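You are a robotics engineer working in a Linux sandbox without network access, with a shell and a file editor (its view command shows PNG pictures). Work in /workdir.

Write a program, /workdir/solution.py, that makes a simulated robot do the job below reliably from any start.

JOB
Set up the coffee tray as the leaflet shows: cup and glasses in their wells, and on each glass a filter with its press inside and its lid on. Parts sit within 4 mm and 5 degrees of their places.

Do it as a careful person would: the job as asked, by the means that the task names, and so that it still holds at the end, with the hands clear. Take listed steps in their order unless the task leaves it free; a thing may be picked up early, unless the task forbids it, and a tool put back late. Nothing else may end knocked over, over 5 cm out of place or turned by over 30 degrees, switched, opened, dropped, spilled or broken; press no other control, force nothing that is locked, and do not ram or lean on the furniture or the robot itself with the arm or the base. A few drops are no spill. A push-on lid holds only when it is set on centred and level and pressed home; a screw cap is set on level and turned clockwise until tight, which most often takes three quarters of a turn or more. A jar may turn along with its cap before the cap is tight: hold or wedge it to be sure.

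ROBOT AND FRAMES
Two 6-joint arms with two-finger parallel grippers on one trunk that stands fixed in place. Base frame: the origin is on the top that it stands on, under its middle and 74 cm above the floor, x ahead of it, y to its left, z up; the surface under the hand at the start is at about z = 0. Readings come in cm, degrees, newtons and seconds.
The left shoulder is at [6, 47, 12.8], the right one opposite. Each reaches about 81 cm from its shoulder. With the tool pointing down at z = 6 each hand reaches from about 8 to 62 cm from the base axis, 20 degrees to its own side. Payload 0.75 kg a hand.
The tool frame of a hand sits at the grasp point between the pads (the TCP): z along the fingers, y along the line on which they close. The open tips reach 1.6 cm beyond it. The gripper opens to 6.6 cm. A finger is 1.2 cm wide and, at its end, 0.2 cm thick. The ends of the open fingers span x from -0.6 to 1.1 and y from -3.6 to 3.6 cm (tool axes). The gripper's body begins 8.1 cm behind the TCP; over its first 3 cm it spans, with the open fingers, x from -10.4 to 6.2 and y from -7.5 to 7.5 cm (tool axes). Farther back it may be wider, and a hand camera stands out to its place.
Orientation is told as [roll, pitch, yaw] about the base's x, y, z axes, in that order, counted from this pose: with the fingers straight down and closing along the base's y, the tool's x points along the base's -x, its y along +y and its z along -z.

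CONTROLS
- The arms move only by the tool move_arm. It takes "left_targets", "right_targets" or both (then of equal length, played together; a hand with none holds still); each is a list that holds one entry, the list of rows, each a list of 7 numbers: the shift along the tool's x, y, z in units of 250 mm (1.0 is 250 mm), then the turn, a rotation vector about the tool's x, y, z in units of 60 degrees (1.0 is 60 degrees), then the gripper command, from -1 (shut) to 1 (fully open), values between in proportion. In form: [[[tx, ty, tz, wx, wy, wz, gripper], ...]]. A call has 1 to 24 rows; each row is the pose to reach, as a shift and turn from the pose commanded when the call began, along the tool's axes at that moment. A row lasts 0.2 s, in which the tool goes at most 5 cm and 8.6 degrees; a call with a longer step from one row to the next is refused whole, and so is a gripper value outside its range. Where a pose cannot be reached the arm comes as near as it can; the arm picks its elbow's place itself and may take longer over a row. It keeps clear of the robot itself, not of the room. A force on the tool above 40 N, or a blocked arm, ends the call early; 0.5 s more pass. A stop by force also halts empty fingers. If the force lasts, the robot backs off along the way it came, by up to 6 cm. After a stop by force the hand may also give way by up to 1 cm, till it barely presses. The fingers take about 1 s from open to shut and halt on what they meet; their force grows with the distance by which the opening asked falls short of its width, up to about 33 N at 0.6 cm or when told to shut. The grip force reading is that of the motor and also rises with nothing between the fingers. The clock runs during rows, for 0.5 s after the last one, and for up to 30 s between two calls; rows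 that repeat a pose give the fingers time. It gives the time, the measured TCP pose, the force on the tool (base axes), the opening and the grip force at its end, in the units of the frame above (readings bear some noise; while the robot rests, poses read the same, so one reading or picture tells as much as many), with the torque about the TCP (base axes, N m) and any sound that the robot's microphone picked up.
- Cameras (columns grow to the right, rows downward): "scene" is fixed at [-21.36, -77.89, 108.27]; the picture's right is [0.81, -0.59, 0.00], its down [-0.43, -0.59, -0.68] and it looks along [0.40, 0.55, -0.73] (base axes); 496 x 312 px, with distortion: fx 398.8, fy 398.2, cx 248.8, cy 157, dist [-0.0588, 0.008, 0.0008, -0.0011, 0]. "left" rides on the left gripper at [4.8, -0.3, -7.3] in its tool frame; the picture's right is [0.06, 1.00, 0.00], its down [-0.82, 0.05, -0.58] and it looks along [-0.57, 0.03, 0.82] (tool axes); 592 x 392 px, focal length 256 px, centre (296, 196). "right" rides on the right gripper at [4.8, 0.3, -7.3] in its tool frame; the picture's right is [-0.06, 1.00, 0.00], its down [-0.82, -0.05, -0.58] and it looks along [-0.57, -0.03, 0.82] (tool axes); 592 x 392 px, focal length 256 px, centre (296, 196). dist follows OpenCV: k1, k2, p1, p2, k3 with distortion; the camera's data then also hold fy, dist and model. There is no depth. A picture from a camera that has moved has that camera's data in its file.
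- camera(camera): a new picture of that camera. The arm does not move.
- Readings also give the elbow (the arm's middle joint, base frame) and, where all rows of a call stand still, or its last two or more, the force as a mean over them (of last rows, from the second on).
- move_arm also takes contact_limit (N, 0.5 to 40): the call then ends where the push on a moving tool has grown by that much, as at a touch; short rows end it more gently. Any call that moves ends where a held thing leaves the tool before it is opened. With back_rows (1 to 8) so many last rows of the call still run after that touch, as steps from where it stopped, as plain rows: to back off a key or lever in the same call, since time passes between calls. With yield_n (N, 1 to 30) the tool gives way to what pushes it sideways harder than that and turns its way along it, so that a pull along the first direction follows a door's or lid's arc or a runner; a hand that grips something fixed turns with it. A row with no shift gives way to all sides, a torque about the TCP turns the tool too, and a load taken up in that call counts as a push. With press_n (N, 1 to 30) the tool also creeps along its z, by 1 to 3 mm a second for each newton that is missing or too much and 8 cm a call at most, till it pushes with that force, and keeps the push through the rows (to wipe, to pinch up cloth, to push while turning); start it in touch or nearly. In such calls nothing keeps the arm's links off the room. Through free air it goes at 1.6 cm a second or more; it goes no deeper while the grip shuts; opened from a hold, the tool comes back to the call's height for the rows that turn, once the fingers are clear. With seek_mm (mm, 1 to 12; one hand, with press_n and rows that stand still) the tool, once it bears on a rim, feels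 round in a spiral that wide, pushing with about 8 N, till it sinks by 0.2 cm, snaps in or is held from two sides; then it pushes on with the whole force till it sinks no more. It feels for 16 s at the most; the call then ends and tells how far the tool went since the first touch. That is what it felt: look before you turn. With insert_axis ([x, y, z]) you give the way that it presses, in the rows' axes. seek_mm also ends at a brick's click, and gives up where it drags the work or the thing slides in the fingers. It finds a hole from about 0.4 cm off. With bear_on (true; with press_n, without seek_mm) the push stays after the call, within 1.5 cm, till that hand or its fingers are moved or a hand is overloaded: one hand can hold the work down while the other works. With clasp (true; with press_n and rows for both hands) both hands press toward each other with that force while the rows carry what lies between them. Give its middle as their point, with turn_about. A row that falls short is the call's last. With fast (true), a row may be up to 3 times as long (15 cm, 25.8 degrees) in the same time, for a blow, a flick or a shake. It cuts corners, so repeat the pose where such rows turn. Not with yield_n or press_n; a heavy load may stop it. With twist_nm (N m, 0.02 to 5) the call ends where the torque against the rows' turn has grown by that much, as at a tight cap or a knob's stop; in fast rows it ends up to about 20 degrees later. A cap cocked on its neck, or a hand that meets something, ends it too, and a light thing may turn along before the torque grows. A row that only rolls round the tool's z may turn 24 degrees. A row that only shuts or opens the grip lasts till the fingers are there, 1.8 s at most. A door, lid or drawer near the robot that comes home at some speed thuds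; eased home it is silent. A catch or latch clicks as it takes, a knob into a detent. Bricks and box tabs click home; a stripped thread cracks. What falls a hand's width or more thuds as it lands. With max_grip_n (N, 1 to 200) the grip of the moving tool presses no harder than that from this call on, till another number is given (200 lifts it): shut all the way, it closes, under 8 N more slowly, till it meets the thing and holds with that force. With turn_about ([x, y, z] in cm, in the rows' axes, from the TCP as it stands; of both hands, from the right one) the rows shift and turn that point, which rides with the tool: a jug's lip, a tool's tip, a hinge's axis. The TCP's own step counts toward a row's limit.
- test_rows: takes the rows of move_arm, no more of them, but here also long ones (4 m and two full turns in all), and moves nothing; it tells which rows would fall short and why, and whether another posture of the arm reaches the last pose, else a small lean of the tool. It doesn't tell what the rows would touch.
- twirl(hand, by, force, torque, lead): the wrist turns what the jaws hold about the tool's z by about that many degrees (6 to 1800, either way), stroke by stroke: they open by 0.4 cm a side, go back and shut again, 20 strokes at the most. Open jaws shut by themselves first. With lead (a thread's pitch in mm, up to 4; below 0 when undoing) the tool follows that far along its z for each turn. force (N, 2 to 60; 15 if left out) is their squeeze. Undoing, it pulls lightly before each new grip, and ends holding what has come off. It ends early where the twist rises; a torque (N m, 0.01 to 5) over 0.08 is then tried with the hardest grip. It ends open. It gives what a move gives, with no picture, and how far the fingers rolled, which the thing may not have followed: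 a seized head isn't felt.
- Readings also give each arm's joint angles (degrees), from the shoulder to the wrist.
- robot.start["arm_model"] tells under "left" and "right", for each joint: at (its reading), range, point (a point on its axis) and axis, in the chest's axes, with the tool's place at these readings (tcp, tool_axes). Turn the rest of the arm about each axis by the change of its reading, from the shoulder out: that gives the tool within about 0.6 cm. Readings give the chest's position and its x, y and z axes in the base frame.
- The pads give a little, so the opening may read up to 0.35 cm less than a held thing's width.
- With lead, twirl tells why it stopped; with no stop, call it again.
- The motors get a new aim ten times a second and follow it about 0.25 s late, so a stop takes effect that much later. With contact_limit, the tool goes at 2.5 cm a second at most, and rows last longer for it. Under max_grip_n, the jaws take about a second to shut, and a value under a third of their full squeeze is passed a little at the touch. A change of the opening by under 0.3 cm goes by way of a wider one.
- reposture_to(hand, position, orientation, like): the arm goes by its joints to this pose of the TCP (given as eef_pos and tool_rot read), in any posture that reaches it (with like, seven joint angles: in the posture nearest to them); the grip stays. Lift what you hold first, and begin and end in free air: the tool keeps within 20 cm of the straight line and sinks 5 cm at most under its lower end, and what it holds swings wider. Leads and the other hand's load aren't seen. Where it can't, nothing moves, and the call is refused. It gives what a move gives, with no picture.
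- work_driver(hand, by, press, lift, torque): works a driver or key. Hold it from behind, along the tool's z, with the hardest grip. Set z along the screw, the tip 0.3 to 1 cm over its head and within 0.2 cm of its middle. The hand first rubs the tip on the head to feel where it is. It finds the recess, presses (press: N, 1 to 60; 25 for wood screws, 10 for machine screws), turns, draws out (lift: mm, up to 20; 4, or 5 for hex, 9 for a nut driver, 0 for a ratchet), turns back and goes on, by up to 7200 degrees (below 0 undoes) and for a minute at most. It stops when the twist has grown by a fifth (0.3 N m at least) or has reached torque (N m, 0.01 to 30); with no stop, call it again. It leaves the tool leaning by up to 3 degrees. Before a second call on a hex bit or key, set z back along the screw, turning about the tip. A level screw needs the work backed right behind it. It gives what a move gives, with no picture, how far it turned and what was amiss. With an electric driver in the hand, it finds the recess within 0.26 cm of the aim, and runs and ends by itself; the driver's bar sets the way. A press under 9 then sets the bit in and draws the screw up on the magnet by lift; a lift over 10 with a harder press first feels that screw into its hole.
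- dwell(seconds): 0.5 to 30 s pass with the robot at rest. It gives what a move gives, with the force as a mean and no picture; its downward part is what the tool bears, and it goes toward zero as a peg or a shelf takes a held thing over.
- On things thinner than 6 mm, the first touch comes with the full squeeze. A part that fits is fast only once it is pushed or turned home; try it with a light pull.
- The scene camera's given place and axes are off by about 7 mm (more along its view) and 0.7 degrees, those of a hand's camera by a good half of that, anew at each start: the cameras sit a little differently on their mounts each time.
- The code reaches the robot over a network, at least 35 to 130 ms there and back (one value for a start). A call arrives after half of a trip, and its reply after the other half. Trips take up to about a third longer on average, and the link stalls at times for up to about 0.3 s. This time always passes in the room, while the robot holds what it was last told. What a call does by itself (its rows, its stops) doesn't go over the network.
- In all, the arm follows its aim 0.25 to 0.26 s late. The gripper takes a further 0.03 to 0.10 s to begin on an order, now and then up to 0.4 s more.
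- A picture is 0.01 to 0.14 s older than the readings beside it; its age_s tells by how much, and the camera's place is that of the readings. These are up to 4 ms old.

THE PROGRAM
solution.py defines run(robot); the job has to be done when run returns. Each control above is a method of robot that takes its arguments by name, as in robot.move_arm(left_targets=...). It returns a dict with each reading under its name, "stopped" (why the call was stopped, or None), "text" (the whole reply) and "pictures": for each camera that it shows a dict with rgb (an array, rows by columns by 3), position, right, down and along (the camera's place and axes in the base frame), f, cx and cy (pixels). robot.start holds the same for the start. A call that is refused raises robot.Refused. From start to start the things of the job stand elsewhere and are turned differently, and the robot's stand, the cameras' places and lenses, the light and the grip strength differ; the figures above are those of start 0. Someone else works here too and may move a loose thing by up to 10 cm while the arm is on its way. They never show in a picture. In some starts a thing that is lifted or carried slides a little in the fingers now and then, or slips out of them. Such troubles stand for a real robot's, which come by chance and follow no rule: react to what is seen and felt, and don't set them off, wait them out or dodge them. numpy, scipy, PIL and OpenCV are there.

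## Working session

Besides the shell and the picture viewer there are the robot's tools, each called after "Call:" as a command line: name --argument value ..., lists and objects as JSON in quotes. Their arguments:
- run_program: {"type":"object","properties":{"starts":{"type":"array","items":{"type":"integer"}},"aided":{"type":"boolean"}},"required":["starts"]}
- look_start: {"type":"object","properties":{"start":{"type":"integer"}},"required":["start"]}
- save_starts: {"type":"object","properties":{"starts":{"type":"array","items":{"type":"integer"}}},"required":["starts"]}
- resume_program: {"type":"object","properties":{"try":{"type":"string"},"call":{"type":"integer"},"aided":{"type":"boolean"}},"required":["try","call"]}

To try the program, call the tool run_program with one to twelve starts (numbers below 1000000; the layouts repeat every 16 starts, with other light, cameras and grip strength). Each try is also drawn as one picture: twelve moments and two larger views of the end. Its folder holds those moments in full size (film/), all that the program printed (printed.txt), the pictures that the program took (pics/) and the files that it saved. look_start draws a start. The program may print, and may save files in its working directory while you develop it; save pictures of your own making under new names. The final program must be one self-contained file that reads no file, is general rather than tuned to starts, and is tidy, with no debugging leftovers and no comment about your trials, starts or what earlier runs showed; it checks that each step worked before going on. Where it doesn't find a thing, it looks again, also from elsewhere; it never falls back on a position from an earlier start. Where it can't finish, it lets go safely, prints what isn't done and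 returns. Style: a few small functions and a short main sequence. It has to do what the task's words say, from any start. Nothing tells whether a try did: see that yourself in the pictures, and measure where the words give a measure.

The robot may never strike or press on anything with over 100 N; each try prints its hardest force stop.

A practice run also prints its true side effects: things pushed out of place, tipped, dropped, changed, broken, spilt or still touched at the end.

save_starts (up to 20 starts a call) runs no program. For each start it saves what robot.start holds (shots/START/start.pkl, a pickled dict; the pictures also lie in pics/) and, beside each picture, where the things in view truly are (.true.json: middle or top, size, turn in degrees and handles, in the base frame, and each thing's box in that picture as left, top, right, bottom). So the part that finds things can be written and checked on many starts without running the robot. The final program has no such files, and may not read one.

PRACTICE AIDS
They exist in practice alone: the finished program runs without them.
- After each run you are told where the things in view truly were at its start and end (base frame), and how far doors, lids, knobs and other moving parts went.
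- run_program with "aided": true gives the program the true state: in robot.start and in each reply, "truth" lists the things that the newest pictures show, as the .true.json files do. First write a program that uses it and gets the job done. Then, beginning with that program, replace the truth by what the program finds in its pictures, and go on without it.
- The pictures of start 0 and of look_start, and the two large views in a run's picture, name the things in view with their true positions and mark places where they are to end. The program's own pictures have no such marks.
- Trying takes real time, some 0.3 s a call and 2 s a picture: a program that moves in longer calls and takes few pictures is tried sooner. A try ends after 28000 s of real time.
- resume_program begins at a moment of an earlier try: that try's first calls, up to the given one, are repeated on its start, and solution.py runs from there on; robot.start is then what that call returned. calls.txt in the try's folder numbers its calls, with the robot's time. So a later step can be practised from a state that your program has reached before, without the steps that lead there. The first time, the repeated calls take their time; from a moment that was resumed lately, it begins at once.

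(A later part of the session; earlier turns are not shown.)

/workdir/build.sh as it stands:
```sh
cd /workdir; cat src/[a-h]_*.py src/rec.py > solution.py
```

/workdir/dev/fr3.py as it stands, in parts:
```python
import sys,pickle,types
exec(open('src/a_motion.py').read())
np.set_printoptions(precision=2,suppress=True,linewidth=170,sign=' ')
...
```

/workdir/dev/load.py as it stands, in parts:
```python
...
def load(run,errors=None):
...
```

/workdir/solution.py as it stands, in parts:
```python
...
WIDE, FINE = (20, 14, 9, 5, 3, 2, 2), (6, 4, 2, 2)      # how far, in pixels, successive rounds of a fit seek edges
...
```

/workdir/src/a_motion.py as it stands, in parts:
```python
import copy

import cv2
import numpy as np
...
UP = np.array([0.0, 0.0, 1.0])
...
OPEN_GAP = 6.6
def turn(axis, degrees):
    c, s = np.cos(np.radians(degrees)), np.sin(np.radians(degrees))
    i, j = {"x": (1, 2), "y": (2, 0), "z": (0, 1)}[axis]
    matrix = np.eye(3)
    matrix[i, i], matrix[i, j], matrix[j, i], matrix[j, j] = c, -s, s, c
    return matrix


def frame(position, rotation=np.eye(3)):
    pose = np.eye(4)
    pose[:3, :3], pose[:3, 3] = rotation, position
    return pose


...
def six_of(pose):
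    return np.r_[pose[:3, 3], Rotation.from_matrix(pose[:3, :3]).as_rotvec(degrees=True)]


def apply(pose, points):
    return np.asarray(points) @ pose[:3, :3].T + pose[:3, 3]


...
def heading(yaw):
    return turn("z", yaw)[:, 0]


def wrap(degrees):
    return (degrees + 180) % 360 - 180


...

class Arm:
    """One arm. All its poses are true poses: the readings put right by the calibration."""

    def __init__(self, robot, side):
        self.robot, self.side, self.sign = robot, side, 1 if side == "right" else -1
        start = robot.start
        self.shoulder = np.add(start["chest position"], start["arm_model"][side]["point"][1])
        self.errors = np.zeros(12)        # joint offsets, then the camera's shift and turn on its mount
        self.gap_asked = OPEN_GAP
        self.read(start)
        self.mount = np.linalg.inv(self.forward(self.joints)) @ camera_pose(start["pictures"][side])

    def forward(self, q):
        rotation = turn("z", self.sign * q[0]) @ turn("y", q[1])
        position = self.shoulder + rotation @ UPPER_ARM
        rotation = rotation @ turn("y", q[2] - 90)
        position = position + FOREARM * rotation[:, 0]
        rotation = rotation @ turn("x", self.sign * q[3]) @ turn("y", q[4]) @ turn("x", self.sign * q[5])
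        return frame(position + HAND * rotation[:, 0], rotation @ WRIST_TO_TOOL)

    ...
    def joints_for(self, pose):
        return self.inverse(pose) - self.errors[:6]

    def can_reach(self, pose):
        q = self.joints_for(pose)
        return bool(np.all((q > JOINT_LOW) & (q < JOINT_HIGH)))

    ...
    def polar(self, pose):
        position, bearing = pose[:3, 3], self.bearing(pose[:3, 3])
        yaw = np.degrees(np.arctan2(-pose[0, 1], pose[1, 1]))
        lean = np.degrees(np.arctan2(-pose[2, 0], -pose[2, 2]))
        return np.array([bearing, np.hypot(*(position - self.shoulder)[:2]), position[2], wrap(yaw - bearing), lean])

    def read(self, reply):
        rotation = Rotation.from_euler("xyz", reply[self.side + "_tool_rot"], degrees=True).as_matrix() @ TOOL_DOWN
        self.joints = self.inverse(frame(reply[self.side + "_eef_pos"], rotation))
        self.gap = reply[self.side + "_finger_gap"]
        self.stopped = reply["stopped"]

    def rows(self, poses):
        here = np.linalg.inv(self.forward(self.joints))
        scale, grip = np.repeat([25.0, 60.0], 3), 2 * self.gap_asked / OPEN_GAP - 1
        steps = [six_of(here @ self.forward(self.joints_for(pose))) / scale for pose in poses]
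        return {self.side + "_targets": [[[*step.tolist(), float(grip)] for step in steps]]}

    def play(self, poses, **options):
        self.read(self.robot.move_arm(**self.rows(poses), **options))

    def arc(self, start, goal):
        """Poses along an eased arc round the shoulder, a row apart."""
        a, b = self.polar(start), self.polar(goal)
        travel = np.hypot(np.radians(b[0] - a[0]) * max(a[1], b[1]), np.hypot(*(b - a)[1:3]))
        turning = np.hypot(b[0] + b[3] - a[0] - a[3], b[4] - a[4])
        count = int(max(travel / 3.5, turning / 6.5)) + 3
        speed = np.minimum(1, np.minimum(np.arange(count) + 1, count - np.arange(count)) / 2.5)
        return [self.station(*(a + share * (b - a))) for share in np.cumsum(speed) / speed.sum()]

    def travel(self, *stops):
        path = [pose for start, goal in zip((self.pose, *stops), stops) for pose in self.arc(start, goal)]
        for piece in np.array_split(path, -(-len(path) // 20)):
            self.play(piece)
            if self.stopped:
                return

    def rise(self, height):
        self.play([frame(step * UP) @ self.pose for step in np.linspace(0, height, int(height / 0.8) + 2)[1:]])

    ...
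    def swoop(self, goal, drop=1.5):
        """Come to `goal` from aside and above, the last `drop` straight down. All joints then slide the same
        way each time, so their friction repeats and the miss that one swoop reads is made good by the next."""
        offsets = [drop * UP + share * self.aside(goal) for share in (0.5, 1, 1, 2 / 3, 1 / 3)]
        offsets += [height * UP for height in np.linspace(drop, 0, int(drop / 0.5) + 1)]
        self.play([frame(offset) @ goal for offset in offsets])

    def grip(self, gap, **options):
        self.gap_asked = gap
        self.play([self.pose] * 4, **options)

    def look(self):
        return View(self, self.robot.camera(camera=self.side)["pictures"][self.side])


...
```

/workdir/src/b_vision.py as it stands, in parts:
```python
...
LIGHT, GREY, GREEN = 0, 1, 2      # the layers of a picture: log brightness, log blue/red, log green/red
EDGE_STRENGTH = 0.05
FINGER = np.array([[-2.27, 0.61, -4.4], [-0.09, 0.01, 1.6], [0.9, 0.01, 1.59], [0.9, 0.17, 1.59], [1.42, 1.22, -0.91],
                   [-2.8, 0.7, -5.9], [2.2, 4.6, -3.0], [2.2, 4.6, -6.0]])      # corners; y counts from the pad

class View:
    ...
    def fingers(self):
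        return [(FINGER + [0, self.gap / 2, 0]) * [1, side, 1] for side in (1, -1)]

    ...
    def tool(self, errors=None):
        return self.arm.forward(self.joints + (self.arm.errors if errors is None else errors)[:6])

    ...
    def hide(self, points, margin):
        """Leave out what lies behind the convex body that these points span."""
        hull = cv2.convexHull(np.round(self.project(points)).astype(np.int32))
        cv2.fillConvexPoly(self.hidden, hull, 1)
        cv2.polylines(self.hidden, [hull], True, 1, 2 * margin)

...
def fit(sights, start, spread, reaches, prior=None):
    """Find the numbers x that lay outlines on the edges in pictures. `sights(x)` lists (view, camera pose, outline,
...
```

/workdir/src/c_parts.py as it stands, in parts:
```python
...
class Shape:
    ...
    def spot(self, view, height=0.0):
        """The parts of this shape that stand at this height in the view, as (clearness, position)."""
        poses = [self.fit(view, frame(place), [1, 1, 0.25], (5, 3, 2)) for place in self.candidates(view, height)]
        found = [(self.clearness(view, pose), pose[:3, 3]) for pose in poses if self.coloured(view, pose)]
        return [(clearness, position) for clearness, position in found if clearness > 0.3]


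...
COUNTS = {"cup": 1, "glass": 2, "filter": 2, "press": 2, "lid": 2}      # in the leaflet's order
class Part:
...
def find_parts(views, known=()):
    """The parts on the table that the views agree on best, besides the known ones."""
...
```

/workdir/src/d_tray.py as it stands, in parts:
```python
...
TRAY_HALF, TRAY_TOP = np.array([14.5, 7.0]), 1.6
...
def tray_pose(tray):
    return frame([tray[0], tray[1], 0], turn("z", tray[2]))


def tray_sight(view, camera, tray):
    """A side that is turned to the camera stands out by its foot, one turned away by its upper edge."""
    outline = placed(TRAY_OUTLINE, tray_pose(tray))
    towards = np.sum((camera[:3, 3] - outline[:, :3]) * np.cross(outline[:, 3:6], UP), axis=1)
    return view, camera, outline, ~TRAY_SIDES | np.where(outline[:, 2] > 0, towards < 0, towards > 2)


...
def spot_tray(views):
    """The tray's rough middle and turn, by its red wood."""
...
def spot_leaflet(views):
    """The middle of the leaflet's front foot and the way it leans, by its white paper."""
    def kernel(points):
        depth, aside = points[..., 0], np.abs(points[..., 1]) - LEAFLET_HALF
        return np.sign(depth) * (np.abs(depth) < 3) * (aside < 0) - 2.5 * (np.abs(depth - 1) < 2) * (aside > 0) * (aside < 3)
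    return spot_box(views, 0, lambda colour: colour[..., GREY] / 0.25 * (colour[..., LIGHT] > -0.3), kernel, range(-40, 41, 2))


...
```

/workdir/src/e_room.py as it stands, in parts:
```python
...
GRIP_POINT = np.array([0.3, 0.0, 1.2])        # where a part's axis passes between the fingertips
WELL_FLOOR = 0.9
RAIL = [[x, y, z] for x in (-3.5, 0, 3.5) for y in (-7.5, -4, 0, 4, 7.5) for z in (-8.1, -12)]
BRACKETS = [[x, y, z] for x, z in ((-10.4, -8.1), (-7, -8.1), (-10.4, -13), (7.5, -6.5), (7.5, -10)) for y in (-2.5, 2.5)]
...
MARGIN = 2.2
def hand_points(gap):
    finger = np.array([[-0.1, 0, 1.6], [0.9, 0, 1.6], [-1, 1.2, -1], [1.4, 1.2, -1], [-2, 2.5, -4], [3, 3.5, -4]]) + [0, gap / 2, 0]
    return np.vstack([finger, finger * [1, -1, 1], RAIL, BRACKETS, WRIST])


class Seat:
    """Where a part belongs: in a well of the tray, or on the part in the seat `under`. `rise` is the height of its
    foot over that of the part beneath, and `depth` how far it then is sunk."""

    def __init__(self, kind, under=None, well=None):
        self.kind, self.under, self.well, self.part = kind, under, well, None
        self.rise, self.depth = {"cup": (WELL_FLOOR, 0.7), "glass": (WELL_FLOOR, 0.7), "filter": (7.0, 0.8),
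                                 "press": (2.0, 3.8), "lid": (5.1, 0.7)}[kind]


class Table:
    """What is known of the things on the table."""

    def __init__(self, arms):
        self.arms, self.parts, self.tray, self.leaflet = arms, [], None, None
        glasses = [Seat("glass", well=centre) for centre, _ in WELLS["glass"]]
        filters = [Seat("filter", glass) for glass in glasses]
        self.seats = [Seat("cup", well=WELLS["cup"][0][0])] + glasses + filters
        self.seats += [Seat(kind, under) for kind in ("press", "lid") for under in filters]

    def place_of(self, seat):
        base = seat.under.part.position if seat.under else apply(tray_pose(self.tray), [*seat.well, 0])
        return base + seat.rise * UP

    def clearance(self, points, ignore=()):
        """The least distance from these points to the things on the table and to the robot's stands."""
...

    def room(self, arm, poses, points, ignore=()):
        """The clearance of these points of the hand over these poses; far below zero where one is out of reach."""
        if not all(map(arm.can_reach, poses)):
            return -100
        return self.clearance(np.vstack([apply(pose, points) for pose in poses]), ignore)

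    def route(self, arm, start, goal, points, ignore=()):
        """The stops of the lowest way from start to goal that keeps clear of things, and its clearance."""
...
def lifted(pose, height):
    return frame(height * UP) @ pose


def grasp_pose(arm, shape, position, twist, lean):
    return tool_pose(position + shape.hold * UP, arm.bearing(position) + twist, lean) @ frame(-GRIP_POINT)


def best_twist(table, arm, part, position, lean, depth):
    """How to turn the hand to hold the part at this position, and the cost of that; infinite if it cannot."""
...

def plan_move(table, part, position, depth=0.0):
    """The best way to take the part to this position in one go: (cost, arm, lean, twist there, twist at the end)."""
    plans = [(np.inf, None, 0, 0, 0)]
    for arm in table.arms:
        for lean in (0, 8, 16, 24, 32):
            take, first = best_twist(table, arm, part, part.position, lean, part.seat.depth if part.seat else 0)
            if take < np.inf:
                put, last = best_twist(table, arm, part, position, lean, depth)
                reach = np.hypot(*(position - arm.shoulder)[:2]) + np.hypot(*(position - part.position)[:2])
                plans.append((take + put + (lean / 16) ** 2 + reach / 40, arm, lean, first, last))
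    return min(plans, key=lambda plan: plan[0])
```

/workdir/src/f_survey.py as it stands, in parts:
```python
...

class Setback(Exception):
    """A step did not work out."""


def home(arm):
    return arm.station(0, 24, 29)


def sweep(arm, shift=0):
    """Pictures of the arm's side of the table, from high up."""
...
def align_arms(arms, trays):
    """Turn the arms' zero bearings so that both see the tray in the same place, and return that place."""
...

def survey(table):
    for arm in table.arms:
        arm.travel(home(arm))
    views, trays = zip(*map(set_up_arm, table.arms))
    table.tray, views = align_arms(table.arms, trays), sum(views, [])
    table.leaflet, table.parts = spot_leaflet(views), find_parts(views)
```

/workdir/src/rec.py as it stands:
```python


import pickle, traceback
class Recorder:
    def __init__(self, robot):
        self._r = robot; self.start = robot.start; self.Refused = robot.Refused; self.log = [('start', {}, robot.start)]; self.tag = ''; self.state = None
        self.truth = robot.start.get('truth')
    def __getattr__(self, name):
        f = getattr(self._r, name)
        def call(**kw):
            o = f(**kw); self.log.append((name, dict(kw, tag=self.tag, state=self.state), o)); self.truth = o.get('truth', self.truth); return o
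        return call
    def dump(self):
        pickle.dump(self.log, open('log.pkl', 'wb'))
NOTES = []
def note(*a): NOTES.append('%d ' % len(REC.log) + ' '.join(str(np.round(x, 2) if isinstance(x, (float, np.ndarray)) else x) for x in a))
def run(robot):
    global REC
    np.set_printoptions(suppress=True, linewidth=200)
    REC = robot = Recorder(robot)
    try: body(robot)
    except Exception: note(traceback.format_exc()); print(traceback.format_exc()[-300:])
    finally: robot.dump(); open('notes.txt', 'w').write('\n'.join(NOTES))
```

View /workdir/v.png

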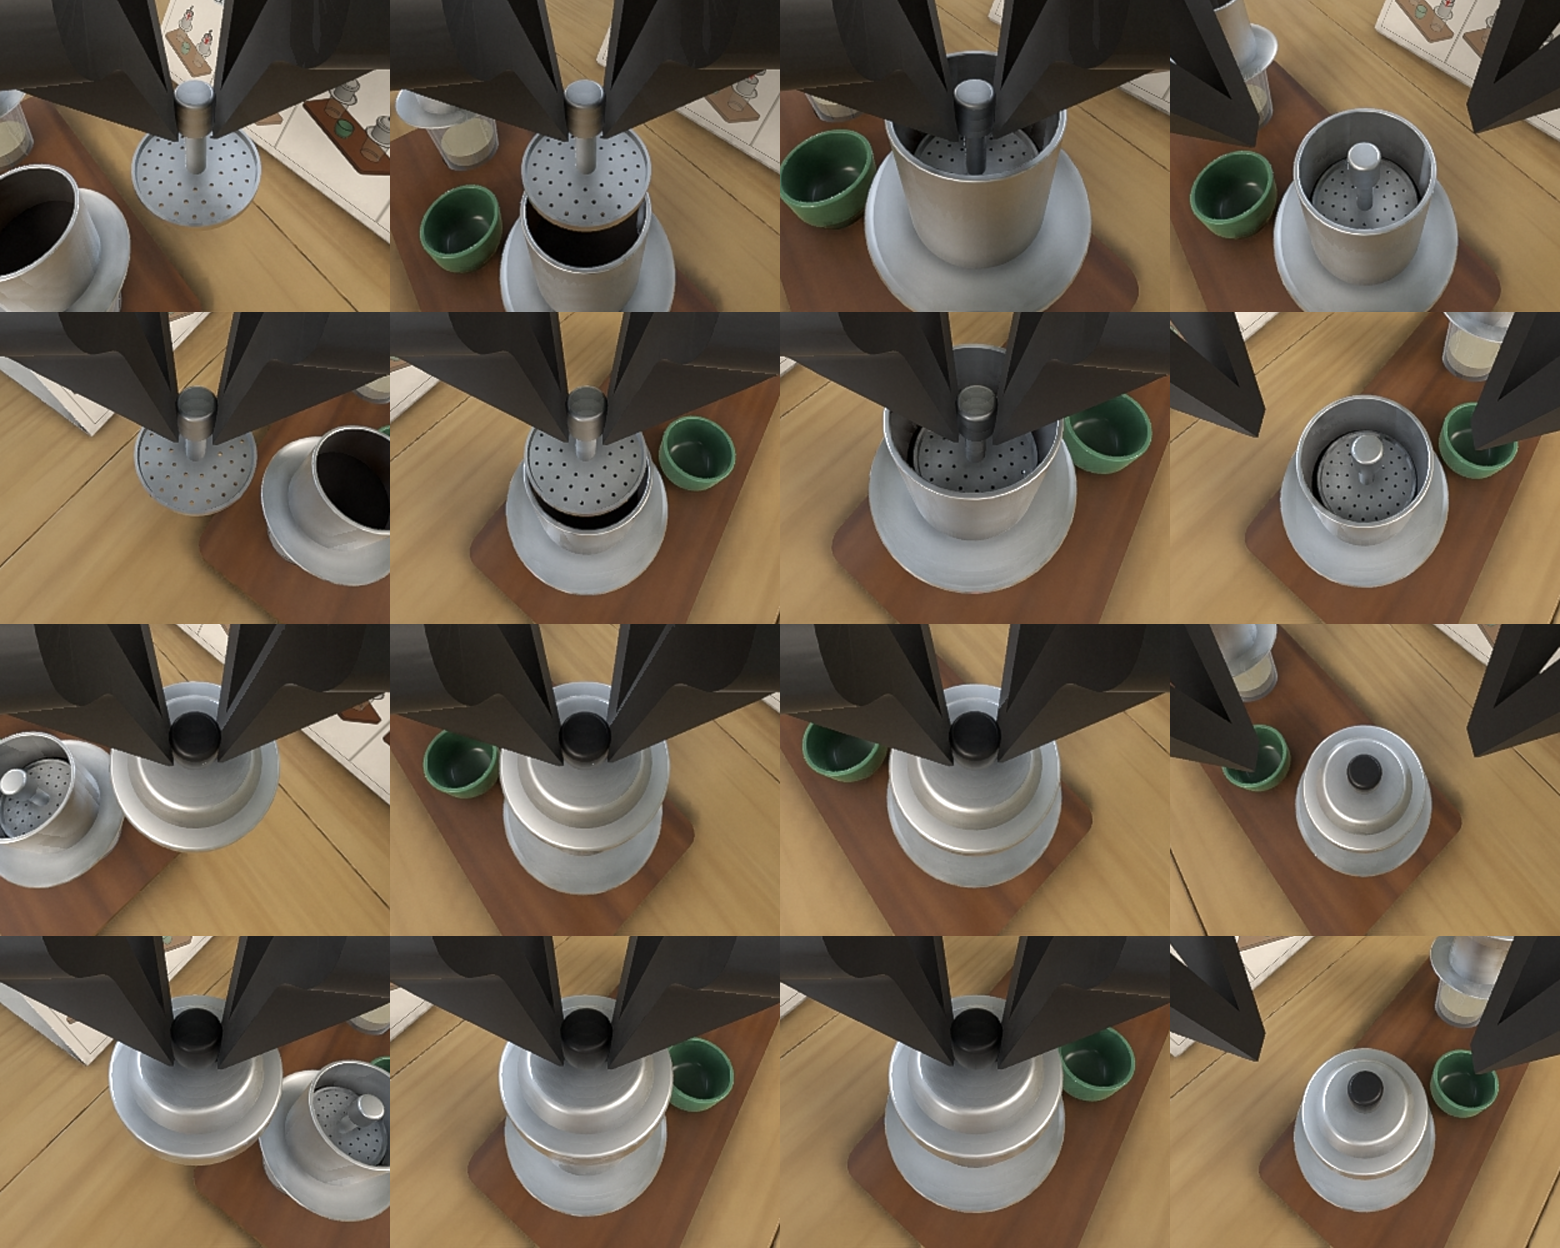

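```bash
cd /workdir && python3 - <<'E'
s=open('src/a_motion.py').read()
a=s.index('    def rows(self'); b=s.index('    def arc(self')
s=s[:a]+'''    def play(self, poses):
        """Go through these poses, a row each, or several where the step is long."""
        while poses:
            here, rows = np.linalg.inv(self.forward(self.joints)), [np.zeros(6)]
            while poses and len(rows) < 18:
                step = six_of(here @ self.forward(self.joints_for(poses[0])))
                share = max(np.linalg.norm((step - rows[-1])[:3]) / 4.5, np.linalg.norm((step - rows[-1])[3:]) / 7.8, 1)
                rows.append(rows[-1] + (step - rows[-1]) / share)
                poses = poses[1:] if share == 1 else poses
            grip = 2 * self.gap_asked / OPEN_GAP - 1
            rows = [[*(row / np.repeat([25, 60], 3)).tolist(), float(grip)] for row in rows[1:]]
            reply = self.robot.move_arm(**{self.side + "_targets": [rows]})
            self.read(reply)
            if self.load and self.gap < self.load.shape.width - 0.6:
                lost, self.load = self.load, None
                raise Setback(f"the {lost.kind} slipped out of the fingers")
            if reply["stopped"]:
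                raise Setback(f"the {self.side} arm was stopped: {reply['stopped']}")

'''+s[b:]
a=s.index('    def travel(self'); b=s.index('    def rise(self')
s=s[:a]+'''    def travel(self, *stops):
        self.play([pose for start, goal in zip((self.pose, *stops), stops) for pose in self.arc(start, goal)])

'''+s[b:]
s=s.replace('''        self.stopped = reply["stopped"]
''','')
s=s.replace('''    def grip(self, gap, **options):
        self.gap_asked = gap
        self.play([self.pose] * 4, **options)''','''    def grip(self, gap):
        self.gap_asked = gap
        self.play([self.pose] * 3)''')
s=s.replace('''        self.gap_asked = OPEN_GAP
        self.read''','''        self.gap_asked = OPEN_GAP
        self.load, self.held = None, None      # the part in the fingers, and its pose in the tool's frame
        self.read''')
s=s.replace('''class Arm:''','''class Setback(Exception):
    """A step did not work out."""


class Arm:''')
open('src/a_motion.py','w').write(s)

s=open('src/f_survey.py').read()
s=s.replace('''class Setback(Exception):
    """A step did not work out."""


''','')
s=s[:s.index('def survey(table)')]+'''def first_look(table):
    for arm in table.arms:
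        arm.travel(home(arm))
    views, trays = zip(*map(set_up_arm, table.arms))
    table.tray, views = align_arms(table.arms, trays), sum(views, [])
    table.leaflet, table.parts = spot_leaflet(views), find_parts(views)


def look_again(table, shift):
    """Find the tray and the loose parts anew."""
    views = []
    for arm in table.arms:
        views += sweep(arm, shift)
        arm.travel(home(arm))
    rough, cameras = spot_tray(views), [view.camera() for view in views]
    guesses = [table.tray] if rough is None else [table.tray, np.r_[rough[:2], table.tray[2] + wrap(2 * (rough[2] - table.tray[2])) / 2]]
    fits = [fit(lambda x: [tray_sight(view, camera, x) for view, camera in zip(views, cameras)], guess, [2, 2, 5], WIDE[2:])
            for guess in guesses]
    table.tray = max(fits, key=lambda result: result[1])[0]
    seated = [seat.part for seat in table.seats if seat.part]
    for part in seated:
        part.position = table.place_of(part.seat)
        for view in views:
            view.hide(part.position + part.shape.hull, 2)
    table.parts = find_parts(views, seated)
    note('again', table.tray, [(p.kind, np.round(p.position[:2], 1).tolist(), round(float(p.support), 1)) for p in table.parts if not p.seat])
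'''
open('src/f_survey.py','w').write(s)

s=open('src/b_vision.py').read()
s=s.replace("EDGE_STRENGTH = 0.05\n","EDGE_STRENGTH = 0.05\nWIDE = (20, 14, 9, 5, 3, 2, 2)    # how far, in pixels, the rounds of a fit seek edges\n")
open('src/b_vision.py','w').write(s)

s=open('src/e_room.py').read()
a=s.index('class Seat:'); b=s.index('class Table:')
s=s[:a]+'''class Seat:
    """Where a part is to go: into a `well` of the tray, onto the part in the seat `under`, or to a `spot` on the table."""

    def __init__(self, kind, well=None, under=None, spot=None):
        self.kind, self.well, self.under, self.spot, self.part = kind, well, under, spot, None
        self.rise, self.depth = NESTING[kind] if spot is None else (0.0, 0.0)


'''+s[b:]
s=s.replace('''WELL_FLOOR = 0.9
''','''NESTING = {"cup": (0.8, 0.8), "glass": (0.8, 0.8), "filter": (7.1, 0.7), "press": (2.6, 3.2), "lid": (5.12, 0.7)}
''')
s=s.replace('Seat("filter", glass)','Seat("filter", under=glass)').replace('Seat(kind, under)','Seat(kind, under=under)')
s=s.replace('''    def place_of(self, seat):
''','''    def place_of(self, seat):
        if seat.spot is not None:
            return seat.spot
''')
s=s.replace('''    def room(self''','''    def free_spots(self, part):
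        """Seats on the bare table with room for the part, the nearest first."""
        spots = np.array([[x, y, 0.0] for x in range(12, 52, 4) for y in range(-40, 41, 4)])
        off_tray = (np.abs(apply(np.linalg.inv(tray_pose(self.tray)), spots)[:, :2]) - TRAY_HALF).max(axis=1)
        spots = [spot for spot, gap in zip(spots, off_tray) if min(gap, self.clearance(spot[None] - 9 * UP * 0, [part])) > part.shape.radius + 2.5]
        return [Seat(part.kind, spot=spot) for spot in sorted(spots, key=lambda spot: np.linalg.norm(spot - part.position))]

    def room(self''').replace(" - 9 * UP * 0","")
a=s.index('def plan_move')
s=s[:a]+'''Plan = namedtuple("Plan", "cost arm lean first_twist last_twist")


def plan_move(table, part, seat):
    """The best way to take the part to the seat in one go. Ways that have failed for this kind count as worse."""
    plans, position = [Plan(np.inf, None, 0, 0, 0)], table.place_of(seat)
    for arm in table.arms:
        for lean in (0, 8, 16, 24, 32):
            take, first = best_twist(table, arm, part, part.position, lean, part.seat.depth if part.seat else 0)
            if take < np.inf:
                put, last = best_twist(table, arm, part, position, lean, seat.depth)
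                reach = np.hypot(*(position - arm.shoulder)[:2]) + np.hypot(*(position - part.position)[:2])
                failures = table.failures.count((part.kind, arm, lean))
                plans.append(Plan(take + put + (lean / 16) ** 2 + reach / 40 + failures ** 2 / 5, arm, lean, first, last))
    return min(plans, key=lambda plan: plan.cost)


def next_stop(table, part, seat):
    """The seat itself, or a spot on the table where the part can be taken up again in a better way."""
    best = (plan_move(table, part, seat).cost, seat)
    if best[0] > 12:
        for stop in table.free_spots(part)[::3]:
            cost = plan_move(table, part, stop).cost + plan_move(table, Part(part.kind, stop.spot), seat).cost + 3
            best = min(best, (cost, stop), key=lambda way: way[0])
    return best[1]
'''
s=s.replace("self.arms, self.parts, self.tray, self.leaflet = arms, [], None, None","self.arms, self.parts, self.tray, self.leaflet, self.failures = arms, [], None, None, []")
open('src/e_room.py','w').write(s)
s=open('src/a_motion.py').read()
s=s.replace("import copy\n","import copy\nfrom collections import namedtuple\n")
open('src/a_motion.py','w').write(s)
E
cat > src/g_handle.py <<'E'


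# ---------------------------------------------------------------- picking and placing

def outer_points(arm):
    """Points on the hand and on what it holds, in the tool's frame."""
    return np.vstack([hand_points(arm.gap)] + ([apply(arm.held, arm.load.shape.hull)] if arm.load else []))


def go(table, arm, goal):
    stops, room = table.route(arm, arm.pose, goal, outer_points(arm), [arm.load])
    if room < 1.5: note('  room', room)
    arm.travel(*stops)


def pin_part(part, view):
    """Measure the place of a part that is about where it is expected."""
    pose = part.shape.fit(view, frame(part.position), [1, 1, 0.25], WIDE)
    clearness = part.shape.clearness(view, pose)
    note('  pin', part.kind, pose[:3, 3] - part.position, clearness)
    if clearness < 0.3:
        raise Setback(f"the {part.kind} is not where it was")
    part.position = pose[:3, 3]


def pin_tray(table, view, near):
    """Measure the tray's place by its edges round `near`. Returns how much higher than expected it seems."""
    camera = view.camera()
    for part in table.parts:
        if part.seat:
            view.hide(part.position + part.shape.hull, 3)

    def sights(x):
        _, _, outline, facing = tray_sight(view, camera, x[:3])
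        outline[:, 2] += x[3]
        return [(view, camera, outline, facing & (np.linalg.norm(outline[:, :3] - near, axis=1) < 11))]
    x, good, seen = fit(sights, np.r_[table.tray, 0], [1, 1, 2, 0.2], WIDE)
    note('  tray', x - np.r_[table.tray, 0], good, seen)
    if good < max(20, 0.5 * seen):
        raise Setback("the tray is not where it was")
    table.tray = x[:3]
    return x[3]


def pin_seat(table, seat, view):
    """Measure where the part in this seat has to stand."""
    if seat.well:
        return pin_tray(table, view, table.place_of(seat)) * UP + table.place_of(seat)
    if seat.under:
        pin_part(seat.under.part, view)
    return table.place_of(seat)


def pin_load(arm):
    """Measure how the part lies in the fingers. Returns the view, with the part hidden."""
    view, shape = arm.look(), arm.load.shape
    pose = shape.fit(view, view.tool() @ arm.held, [0.5, 0.1, 0.5, 1, 5], WIDE)
    note('  held', six_of(np.linalg.inv(view.tool() @ arm.held) @ pose), shape.clearness(view, pose), arm.gap)
    arm.held = np.linalg.inv(view.tool()) @ pose
    view.hide(apply(pose, shape.hull), 3)
    return view


def pick(table, part, plan):
    arm, shape = plan.arm, part.shape
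    above = max(part.seat.depth if part.seat else 0, shape.height - shape.hold) + 1.2

    def grasp():
        return grasp_pose(arm, shape, part.position, plan.first_twist, plan.lean)
    go(table, arm, lifted(grasp(), above + 3))
    arm.robot.tag = 'hover ' + part.kind
    near = [position for _, position in shape.spot(arm.look(), part.position[2]) if np.linalg.norm(position - part.position) < 1.8]
    if not near:
        raise Setback(f"the {part.kind} is not where it was")
    part.position = near[0]
    arm.gap_asked = min(shape.width + 2, OPEN_GAP)
    arm.swoop(lifted(grasp(), above))
    arm.robot.tag = 'ready ' + part.kind
    pin_part(part, arm.look())
    for _ in range(3):
        arm.swoop(grasp(), above)
        arm.robot.tag = 'around ' + part.kind
        pin_part(part, arm.look())
        miss = six_of(np.linalg.inv(grasp()) @ arm.pose)[:3]
        note('  miss', miss)
        if np.all(np.abs(miss) < [0.22, 0.25, 0.25]):
            break
        arm.rise(above + 1)
    else:
        raise Setback(f"the fingers did not get round the {part.kind}")
    arm.held = np.linalg.inv(arm.pose) @ frame(part.position, turn("z", arm.bearing(part.position) + plan.first_twist))
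    arm.held[1, 3] = 0
    arm.grip(0)
    if abs(arm.gap - shape.width) > 0.5:
        raise Setback(f"the fingers did not close on the {part.kind}")
    if part.seat:
        part.seat.part, part.seat = None, None
    arm.load = part
    arm.rise(above + 2.5)
    arm.robot.tag = 'lifted ' + part.kind
    pin_load(arm)


def peek_pose(table, arm, goal, depth):
    """A pose beside the goal from which the camera sees the seat past the part in the fingers."""
    bearing = arm.bearing(goal[:3, 3])
    coming = 1 if arm.bearing(arm.pose[:3, 3]) > bearing else -1
    poses = [frame(8 * side * goal[:3, 1] - back * heading(bearing)) @ lifted(goal, depth + height)
             for height in (3, 6, 9, 12) for back in (0.8, 3) for side in (coming, -coming)]
    return max(poses, key=lambda pose: min(MARGIN, table.room(arm, [pose], outer_points(arm), [arm.load])))


def lower(table, arm, seat, twist):
    """Bring the part in the fingers down into the seat; tells whether it has got there."""
    position, kind = table.place_of(seat), seat.kind

    def goal():
        return frame(position, turn("z", arm.bearing(position) + twist)) @ np.linalg.inv(arm.held)
    go(table, arm, peek_pose(table, arm, goal(), seat.depth))
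    arm.robot.tag = 'peek ' + kind
    position = pin_seat(table, seat, pin_load(arm))
    go(table, arm, lifted(goal(), seat.depth + 3))
    arm.swoop(lifted(goal(), seat.depth + 1))
    arm.robot.tag = 'over ' + kind
    pin_load(arm)
    for _ in range(2):
        arm.swoop(lifted(goal(), -0.1), seat.depth + 1.1)
        arm.robot.tag = 'down ' + kind
        pin_load(arm)
        miss = (arm.pose @ arm.held)[:3, 3] - position
        note('  down', miss)
        if np.hypot(*miss[:2]) < 0.25 and abs(miss[2]) < 0.3:
            arm.load.position = position
            return True
        arm.rise(seat.depth + 2.5)
    return False


def let_go(arm):
    part, arm.load = arm.load, None
    arm.grip(min(arm.gap + 1.0, OPEN_GAP))
    arm.rise(part.shape.height - part.shape.hold + 4.5)
    arm.grip(OPEN_GAP)


def place(table, arm, seat, twist):
    part = arm.load
    if not any(lower(table, arm, seat, twist) for _ in range(3)):
        raise Setback(f"the {part.kind} did not go into its place")
    if seat.spot is None:
        part.seat, seat.part = seat, part
    let_go(arm)
    arm.robot.tag = 'after ' + part.kind
    view = arm.look()
    if part.kind != 'press':
        pin_part(part, view)


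def set_aside(table, arm):
    """Put what the hand holds on a free spot of the table."""
    part, lean = arm.load, arm.polar(arm.pose)[4]
    part.position = (arm.pose @ arm.held)[:3, 3]
    for stop in table.free_spots(part):
        cost, twist = best_twist(table, arm, part, stop.spot, lean, 0)
        if cost < 1:
            return place(table, arm, stop, twist)


def withdraw(table):
    """Empty the hands and bring them home."""
    for arm in table.arms:
        if arm.load:
            set_aside(table, arm)
        if np.linalg.norm((arm.pose - home(arm))[:3, 3]) > 4:
            arm.grip(max(arm.gap_asked, min(arm.gap + 1.0, OPEN_GAP)))
            if arm.can_reach(lifted(arm.pose, 4)):
                arm.rise(4)
            arm.gap_asked = OPEN_GAP
            go(table, arm, home(arm))
E
cat > src/h_main.py <<'E'


# ---------------------------------------------------------------- the job

def choose(table, kind):
    """The part of this kind to move next and its seat, paired so that all of them get there most easily."""
    seats = [seat for seat in table.seats if seat.kind == kind and not seat.part]
    parts = [part for part in table.parts if part.kind == kind and not part.seat]
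    if len(parts) < len(seats):
        raise Setback(f"a {kind} was not found")
    order = min(parts, parts[::-1], key=lambda order: sum(min(plan_move(table, *pair).cost, 30) for pair in zip(order, seats)))
    return order[0], seats[0]


def move_next(table, kind):
    part, seat = choose(table, kind)
    stop = next_stop(table, part, seat)
    plan = plan_move(table, part, stop)
    if plan.arm is None:
        raise Setback(f"the {kind} is out of reach")
    note(kind, plan.arm.side, plan.lean, plan.first_twist, plan.last_twist, plan.cost, stop.spot)
    for arm in table.arms:
        if arm is not plan.arm and np.linalg.norm((arm.pose - home(arm))[:3, 3]) > 4:
            go(table, arm, home(arm))
    try:
        pick(table, part, plan)
        place(table, plan.arm, stop, plan.last_twist)
    except Setback:
        table.failures.append((kind, plan.arm, plan.lean))
        raise


def body(robot):
    table = Table([Arm(robot, side) for side in ("left", "right")])
    robot.tag = 'survey'
    first_look(table)
    robot.state = [arm.errors for arm in table.arms]
    for kind in COUNTS:
        setbacks = 0
        while any(seat.kind == kind and not seat.part for seat in table.seats):
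            try:
                move_next(table, kind)
            except Setback as setback:
                note('SETBACK', setback); print(kind, setback)
                setbacks += 1
                withdraw(table)
                if setbacks > 4:
                    return
                robot.tag = 'again'
                look_again(table, (0, 10, -10)[setbacks % 3])
    withdraw(table)
E
cat > dev/ev.py <<'E'
"""judge aided runs from the last truth of every thing"""
import sys,glob,pickle,numpy as np
def judge(run):
    log=pickle.load(open(run+'/log.pkl','rb')); notes=open(run+'/notes.txt').read().split('\n')
    tr=None; seen={}
    for l in log:
        if l[0]!='camera': continue
        for t in l[2].get('truth',[]):
            if t['name']=='coffee tray': tr=t
    if tr is None: return 'unaided'
    a=np.radians(tr['yaw']); R=np.array([[np.cos(a),-np.sin(a)],[np.sin(a),np.cos(a)]]); W=[tr['centre'][:2]+R@w for w in ((8.5,1),(-8.5,1),(0,-2.8))]
    Z={'coffee glass':.8,'coffee filter':7.9,'filter press':10.5,'filter lid':13.05,'green tea cup':.8}
    for l in log:
        if l[0]!='camera': continue
        for t in l[2].get('truth',[]):
            if t['name'] in Z:
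                d=[np.hypot(*(w-t['centre'][:2])) for w in W]; k=int(np.argmin(d))
                if d[k]<2: seen[t['name'].split()[-1][0],k]=(d[k],t['foot_top_z'][0]-Z[t['name']],t['tilt'])
    return '%d '%len(seen)+' '.join('%s%.1f%s'%(k[0],10*v[0],'' if abs(v[1])<.16 and v[2]<2 else '(dz%.1f t%d)'%v[1:]) for k,v in seen.items())+' | '+'; '.join(n for n in notes if 'SETBACK' in n or 'Error' in n)
for pat in sys.argv[1:]:
    for r in sorted(glob.glob('/workdir/runs/%s_*'%pat),key=lambda r:int(r.split('start')[1])): print(r.split('/')[-1],judge(r))
E
sh build.sh; python3 -c "import solution"
```

```text
(no output)
```

Call:
run_program --starts '[0,1,2,3,4,5,6,8]' --aided true

```text
start 0: the program ran to its end; ended at 468 s after 322 calls; force stops 0; side effects: none; picture: runs/012_start0/film.png
truly, at the start (base frame, cm): coffee tray middle [30.0, 1.4, 0.8], turned -24.0 degrees; coffee glass middle [31.1, 38.3, 3.9], turned -107.0 degrees; coffee filter middle [37.2, 22.1, 2.9], turned 112.0 degrees; filter press middle [56.0, 41.7, 1.9], turned 121.0 degrees; filter lid middle [41.7, 38.9, 1.7], turned 71.0 degrees; coffee glass middle [48.7, -17.8, 3.9], turned 98.0 degrees; coffee filter middle [38.2, -19.4, 2.9], turned -72.0 degrees; filter press middle [48.5, -28.9, 1.9], turned 80.0 degrees; filter lid middle [39.3, -40.6, 1.7], turned 73.0 degrees; green tea cup middle [22.7, -16.9, 2.2], turned 147.0 degrees; leaflet middle [66.7, 7.2, 13.3], turned -83.0 degrees
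truly, at the end (base frame, cm): coffee tray middle [30.0, 1.4, 0.8], turned -24.0 degrees; coffee glass middle [22.7, 5.8, 4.7], turned -146.0 degrees; coffee filter middle [22.7, 5.7, 10.8], turned 83.0 degrees; filter lid middle [22.8, 5.7, 14.7], turned 16.0 degrees; coffee glass middle [38.3, -1.2, 4.7], turned 120.0 degrees; coffee filter middle [38.3, -1.3, 10.8], turned -55.0 degrees; filter lid middle [38.2, -1.4, 14.7], turned 128.0 degrees; green tea cup middle [28.9, -1.2, 3.0], turned 149.0 degrees
glass the glass is not where it was

start 1: the program ran to its end; ended at 263 s after 180 calls; force stops 0; side effects: phin glass1 is still touched; picture: runs/012_start1/film.png
truly, at the start (base frame, cm): coffee tray middle [30.9, -0.6, 0.8], turned -86.0 degrees; coffee glass middle [36.0, 23.1, 3.9], turned 163.0 degrees; coffee filter middle [14.4, 16.3, 2.9], turned -168.0 degrees; filter press middle [44.7, 25.1, 1.9], turned -176.0 degrees; filter lid middle [39.3, 39.1, 1.7], turned 112.0 degrees; coffee glass middle [46.7, -35.6, 3.9], turned 155.0 degrees; coffee filter middle [42.0, -24.2, 2.9], turned -92.0 degrees; filter press middle [45.6, 0.8, 1.9], turned 83.0 degrees; filter lid middle [22.2, -35.6, 1.7], turned -84.0 degrees; green tea cup middle [19.0, -23.7, 2.2], turned -166.0 degrees; leaflet middle [63.4, 5.2, 13.3], turned -95.0 degrees
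truly, at the end (base frame, cm): coffee tray middle [30.9, -0.6, 0.8], turned -86.0 degrees; coffee glass middle [32.6, 19.5, 5.8], turned 155.0 degrees; coffee filter middle [14.4, 16.3, 2.9], turned -168.0 degrees; filter press middle [44.7, 25.1, 1.9], turned -176.0 degrees; filter lid middle [39.3, 39.1, 1.7], turned 112.0 degrees; coffee glass middle [32.5, -9.0, 4.7], turned -165.0 degrees; coffee filter middle [42.0, -24.2, 2.9], turned -92.0 degrees; filter press middle [45.6, 0.8, 1.9], turned 83.0 degrees; filter lid middle [22.2, -35.6, 1.7], turned -84.0 degrees; green tea cup middle [28.0, -0.9, 3.0], turned -161.0 degrees; leaflet middle [63.4, 5.2, 13.3], turned -95.0 degrees
glass the glass did not go into its place
    set_aside(table, arm)
    ~~~~~~~~~^^^^^^^^^^^^
  File "solution.py", line 947, in set_aside
    return place(table, arm, stop, twist)
  File "solution.py", line 930, in place
    raise Setback(f"the {part.kind} did not go into its place")
<run_path>.Setback: the glass did not go into its place

start 2: the program ran to its end; ended at 237 s after 163 calls; force stops 0; side effects: phin glass1 is still touched; picture: runs/012_start2/film.png
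truly, at the start (base frame, cm): coffee tray middle [37.8, -6.1, 0.8], turned 162.0 degrees; coffee glass middle [46.2, 14.3, 3.9], turned 91.0 degrees; coffee filter middle [14.1, 3.9, 2.9], turned -8.0 degrees; filter press middle [37.2, 11.3, 1.9], turned -14.0 degrees; filter lid middle [42.5, 38.0, 1.7], turned 98.0 degrees; coffee glass middle [44.5, -26.3, 3.9], turned -174.0 degrees; coffee filter middle [30.3, -23.1, 2.9], turned -91.0 degrees; filter press middle [48.9, -38.5, 1.9], turned 144.0 degrees; filter lid middle [60.0, -26.4, 1.7], turned 167.0 degrees; green tea cup middle [24.4, -35.1, 2.2], turned 15.0 degrees; leaflet middle [67.8, 3.8, 13.3], turned -87.0 degrees
truly, at the end (base frame, cm): coffee tray middle [37.8, -6.1, 0.8], turned 162.0 degrees; coffee glass middle [28.9, 11.2, 6.1], turned 68.0 degrees; coffee filter middle [14.1, 3.9, 2.9], turned -8.0 degrees; filter press middle [37.2, 11.3, 1.9], turned -14.0 degrees; filter lid middle [42.5, 38.0, 1.7], turned 98.0 degrees; coffee glass middle [44.5, -26.3, 3.9], turned -174.0 degrees; coffee filter middle [30.3, -23.1, 2.9], turned -91.0 degrees; filter press middle [48.9, -38.5, 1.9], turned 144.0 degrees; filter lid middle [60.0, -26.4, 1.7], turned 167.0 degrees; green tea cup middle [38.7, -3.5, 3.0], turned 34.0 degrees; leaflet middle [67.8, 3.8, 13.3], turned -87.0 degrees
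glass the glass did not go into its place
    set_aside(table, arm)
    ~~~~~~~~~^^^^^^^^^^^^
  File "solution.py", line 947, in set_aside
    return place(table, arm, stop, twist)
  File "solution.py", line 930, in place
    raise Setback(f"the {part.kind} did not go into its place")
<run_path>.Setback: the glass did not go into its place

start 3: the program ran to its end; ended at 238 s after 163 calls; force stops 0; side effects: phin glass1 is still touched; picture: runs/012_start3/film.png
truly, at the start (base frame, cm): coffee tray middle [27.5, 7.3, 0.8], turned 9.0 degrees; coffee glass middle [37.3, 25.9, 3.9], turned -86.0 degrees; coffee filter middle [24.9, 24.7, 2.9], turned -124.0 degrees; filter press middle [52.5, 32.6, 1.9], turned 80.0 degrees; filter lid middle [11.7, 27.3, 1.7], turned -23.0 degrees; coffee glass middle [51.2, -29.2, 3.9], turned -146.0 degrees; coffee filter middle [26.7, -20.0, 2.9], turned 125.0 degrees; filter press middle [25.0, -32.4, 1.9], turned -91.0 degrees; filter lid middle [35.4, -32.6, 1.7], turned -6.0 degrees; green tea cup middle [4.8, -13.1, 2.2], turned -180.0 degrees; leaflet middle [59.7, 2.7, 13.3], turned -81.0 degrees
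truly, at the end (base frame, cm): coffee tray middle [27.5, 7.3, 0.8], turned 9.0 degrees; coffee glass middle [36.5, 23.5, 5.8], turned -92.0 degrees; coffee filter middle [24.9, 24.7, 2.9], turned -124.0 degrees; filter press middle [52.5, 32.6, 1.9], turned 80.0 degrees; filter lid middle [11.7, 27.3, 1.7], turned -23.0 degrees; coffee glass middle [51.2, -29.2, 3.9], turned -146.0 degrees; coffee filter middle [26.7, -20.0, 2.9], turned 125.0 degrees; filter press middle [25.0, -32.4, 1.9], turned -91.0 degrees; filter lid middle [35.4, -32.6, 1.7], turned -6.0 degrees; green tea cup middle [27.9, 4.4, 3.0], turned 156.0 degrees; leaflet middle [59.7, 2.7, 13.3], turned -81.0 degrees
glass the glass did not go into its place
    set_aside(table, arm)
    ~~~~~~~~~^^^^^^^^^^^^
  File "solution.py", line 947, in set_aside
    return place(table, arm, stop, twist)
  File "solution.py", line 930, in place
    raise Setback(f"the {part.kind} did not go into its place")
<run_path>.Setback: the glass did not go into its place

start 4: the program ran to its end; ended at 234 s after 160 calls; force stops 0; side effects: phin glass2 is still touched; picture: runs/012_start4/film.png
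truly, at the start (base frame, cm): coffee tray middle [42.3, -4.8, 0.8], turned -86.0 degrees; coffee glass middle [37.0, 16.9, 3.9], turned -101.0 degrees; coffee filter middle [49.9, 37.8, 2.9], turned -128.0 degrees; filter press middle [45.4, 22.6, 1.9], turned 71.0 degrees; filter lid middle [29.6, 33.1, 1.7], turned 23.0 degrees; coffee glass middle [56.6, -31.4, 3.9], turned 15.0 degrees; coffee filter middle [37.6, -34.9, 2.9], turned 45.0 degrees; filter press middle [24.2, -18.1, 1.9], turned 157.0 degrees; filter lid middle [14.1, -34.5, 1.7], turned -92.0 degrees; green tea cup middle [28.2, 5.7, 2.2], turned 84.0 degrees; leaflet middle [67.5, 4.5, 13.3], turned -90.0 degrees
truly, at the end (base frame, cm): coffee tray middle [42.3, -4.8, 0.8], turned -86.0 degrees; coffee glass middle [37.0, 16.9, 3.9], turned -101.0 degrees; coffee filter middle [49.9, 37.8, 2.9], turned -128.0 degrees; filter press middle [45.4, 22.6, 1.9], turned 71.0 degrees; filter lid middle [29.6, 33.1, 1.7], turned 23.0 degrees; coffee glass middle [45.1, -26.9, 5.7], turned 23.0 degrees; coffee filter middle [37.6, -34.9, 2.9], turned 45.0 degrees; filter press middle [24.2, -18.1, 1.9], turned 157.0 degrees; filter lid middle [14.1, -34.5, 1.7], turned -92.0 degrees; green tea cup middle [39.6, -4.9, 3.0], turned 67.0 degrees; leaflet middle [67.5, 4.5, 13.3], turned -90.0 degrees
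glass the glass did not go into its place
    set_aside(table, arm)
    ~~~~~~~~~^^^^^^^^^^^^
  File "solution.py", line 947, in set_aside
    return place(table, arm, stop, twist)
  File "solution.py", line 930, in place
    raise Setback(f"the {part.kind} did not go into its place")
<run_path>.Setback: the glass did not go into its place

start 5: the program ran to its end; ended at 274 s after 184 calls; force stops 0; side effects: phin glass1 is still touched; picture: runs/012_start5/film.png
truly, at the start (base frame, cm): coffee tray middle [41.2, 1.9, 0.8], turned -91.0 degrees; coffee glass middle [45.3, 24.0, 3.9], turned -45.0 degrees; coffee filter middle [22.2, 21.5, 2.9], turned 100.0 degrees; filter press middle [38.0, 40.9, 1.9], turned -17.0 degrees; filter lid middle [18.7, 34.6, 1.7], turned 51.0 degrees; coffee glass middle [17.3, -30.0, 3.9], turned 119.0 degrees; coffee filter middle [16.5, -14.9, 2.9], turned 152.0 degrees; filter press middle [53.3, 13.9, 1.9], turned -13.0 degrees; filter lid middle [44.6, -24.9, 1.7], turned 57.0 degrees; green tea cup middle [18.8, -4.2, 2.2], turned -70.0 degrees; leaflet middle [68.9, 7.8, 13.3], turned -86.0 degrees
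truly, at the end (base frame, cm): coffee tray middle [41.2, 1.9, 0.8], turned -91.0 degrees; coffee glass middle [44.7, 24.0, 5.5], turned -44.0 degrees; coffee filter middle [22.2, 21.5, 2.9], turned 100.0 degrees; filter press middle [38.0, 40.9, 1.9], turned -17.0 degrees; filter lid middle [18.7, 34.6, 1.7], turned 51.0 degrees; coffee glass middle [42.0, -6.6, 4.7], turned 111.0 degrees; coffee filter middle [16.5, -14.9, 2.9], turned 152.0 degrees; filter press middle [53.3, 13.9, 1.9], turned -13.0 degrees; filter lid middle [44.6, -24.9, 1.7], turned 57.0 degrees; green tea cup middle [38.2, 2.1, 3.0], turned -48.0 degrees; leaflet middle [68.9, 7.8, 13.3], turned -86.0 degrees
glass the glass did not go into its place
    set_aside(table, arm)
    ~~~~~~~~~^^^^^^^^^^^^
  File "solution.py", line 947, in set_aside
    return place(table, arm, stop, twist)
  File "solution.py", line 930, in place
    raise Setback(f"the {part.kind} did not go into its place")
<run_path>.Setback: the glass did not go into its place

start 6: the program ran to its end; ended at 382 s after 277 calls; force stops 0; side effects: phin glass1 is still touched; picture: runs/012_start6/film.png
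truly, at the start (base frame, cm): coffee tray middle [34.9, 3.0, 0.8], turned -91.0 degrees; coffee glass middle [13.1, 11.3, 3.9], turned -171.0 degrees; coffee filter middle [44.7, 26.0, 2.9], turned -94.0 degrees; filter press middle [11.6, 21.5, 1.9], turned -129.0 degrees; filter lid middle [27.0, 39.3, 1.7], turned -26.0 degrees; coffee glass middle [41.5, -38.6, 3.9], turned -123.0 degrees; coffee filter middle [34.5, -21.7, 2.9], turned -28.0 degrees; filter press middle [47.2, 1.9, 1.9], turned -2.0 degrees; filter lid middle [21.7, -30.7, 1.7], turned -97.0 degrees; green tea cup middle [20.5, -17.8, 2.2], turned 92.0 degrees; leaflet middle [61.7, -2.5, 13.3], turned -91.0 degrees
truly, at the end (base frame, cm): coffee tray middle [34.9, 3.0, 0.8], turned -91.0 degrees; coffee glass middle [32.9, 23.1, 6.5], turned -141.0 degrees; coffee filter middle [44.7, 26.0, 2.9], turned -94.0 degrees; filter press middle [11.6, 21.5, 1.9], turned -129.0 degrees; filter lid middle [27.0, 39.3, 1.7], turned -26.0 degrees; coffee glass middle [35.8, -5.5, 4.7], turned -82.0 degrees; coffee filter middle [34.5, -21.7, 2.9], turned -28.0 degrees; filter press middle [47.2, 1.9, 1.9], turned -2.0 degrees; filter lid middle [21.7, -30.7, 1.7], turned -97.0 degrees; green tea cup middle [32.0, 3.0, 3.0], turned 92.0 degrees; leaflet middle [61.7, -2.5, 13.3], turned -91.0 degrees
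glass the glass did not go into its place
glass the glass did not go into its place
    set_aside(table, arm)
    ~~~~~~~~~^^^^^^^^^^^^
  File "solution.py", line 947, in set_aside
    return place(table, arm, stop, twist)
  File "solution.py", line 930, in place
    raise Setback(f"the {part.kind} did not go into its place")
<run_path>.Setback: the glass did not go into its place

start 8: the program ran to its end; ended at 347 s after 248 calls; force stops 0; side effects: none; picture: runs/012_start8/film.png
truly, at the start (base frame, cm): coffee tray middle [31.2, 4.5, 0.8], turned -96.0 degrees; coffee glass middle [51.0, 31.4, 3.9], turned 21.0 degrees; coffee filter middle [15.0, 19.8, 2.9], turned -164.0 degrees; filter press middle [36.6, 28.9, 1.9], turned 104.0 degrees; filter lid middle [11.9, 34.7, 1.7], turned -82.0 degrees; coffee glass middle [6.9, -10.6, 3.9], turned -156.0 degrees; coffee filter middle [18.6, -30.7, 2.9], turned 9.0 degrees; filter press middle [37.4, -24.7, 1.9], turned 128.0 degrees; filter lid middle [45.8, -27.2, 1.7], turned -167.0 degrees; green tea cup middle [18.7, -18.6, 2.2], turned -119.0 degrees; leaflet middle [59.3, 3.8, 13.3], turned -92.0 degrees
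truly, at the end (base frame, cm): coffee tray middle [31.2, 4.5, 0.8], turned -96.0 degrees; coffee glass middle [51.0, 31.4, 3.9], turned 21.0 degrees; coffee filter middle [15.0, 19.8, 2.9], turned -164.0 degrees; filter press middle [36.6, 28.9, 1.9], turned 104.0 degrees; filter lid middle [11.9, 34.7, 1.7], turned -82.0 degrees; coffee glass middle [13.7, -11.7, 2.7], turned -101.0 degrees; coffee filter middle [18.6, -30.7, 2.9], turned 9.0 degrees; filter press middle [37.4, -24.7, 1.9], turned 128.0 degrees; filter lid middle [45.8, -27.2, 1.7], turned -167.0 degrees; green tea cup middle [28.3, 4.8, 3.0], turned -117.0 degrees
glass the glass slipped out of the fingers
glass a glass was not found
glass a glass was not found
glass a glass was not found
glass a glass was not found
```

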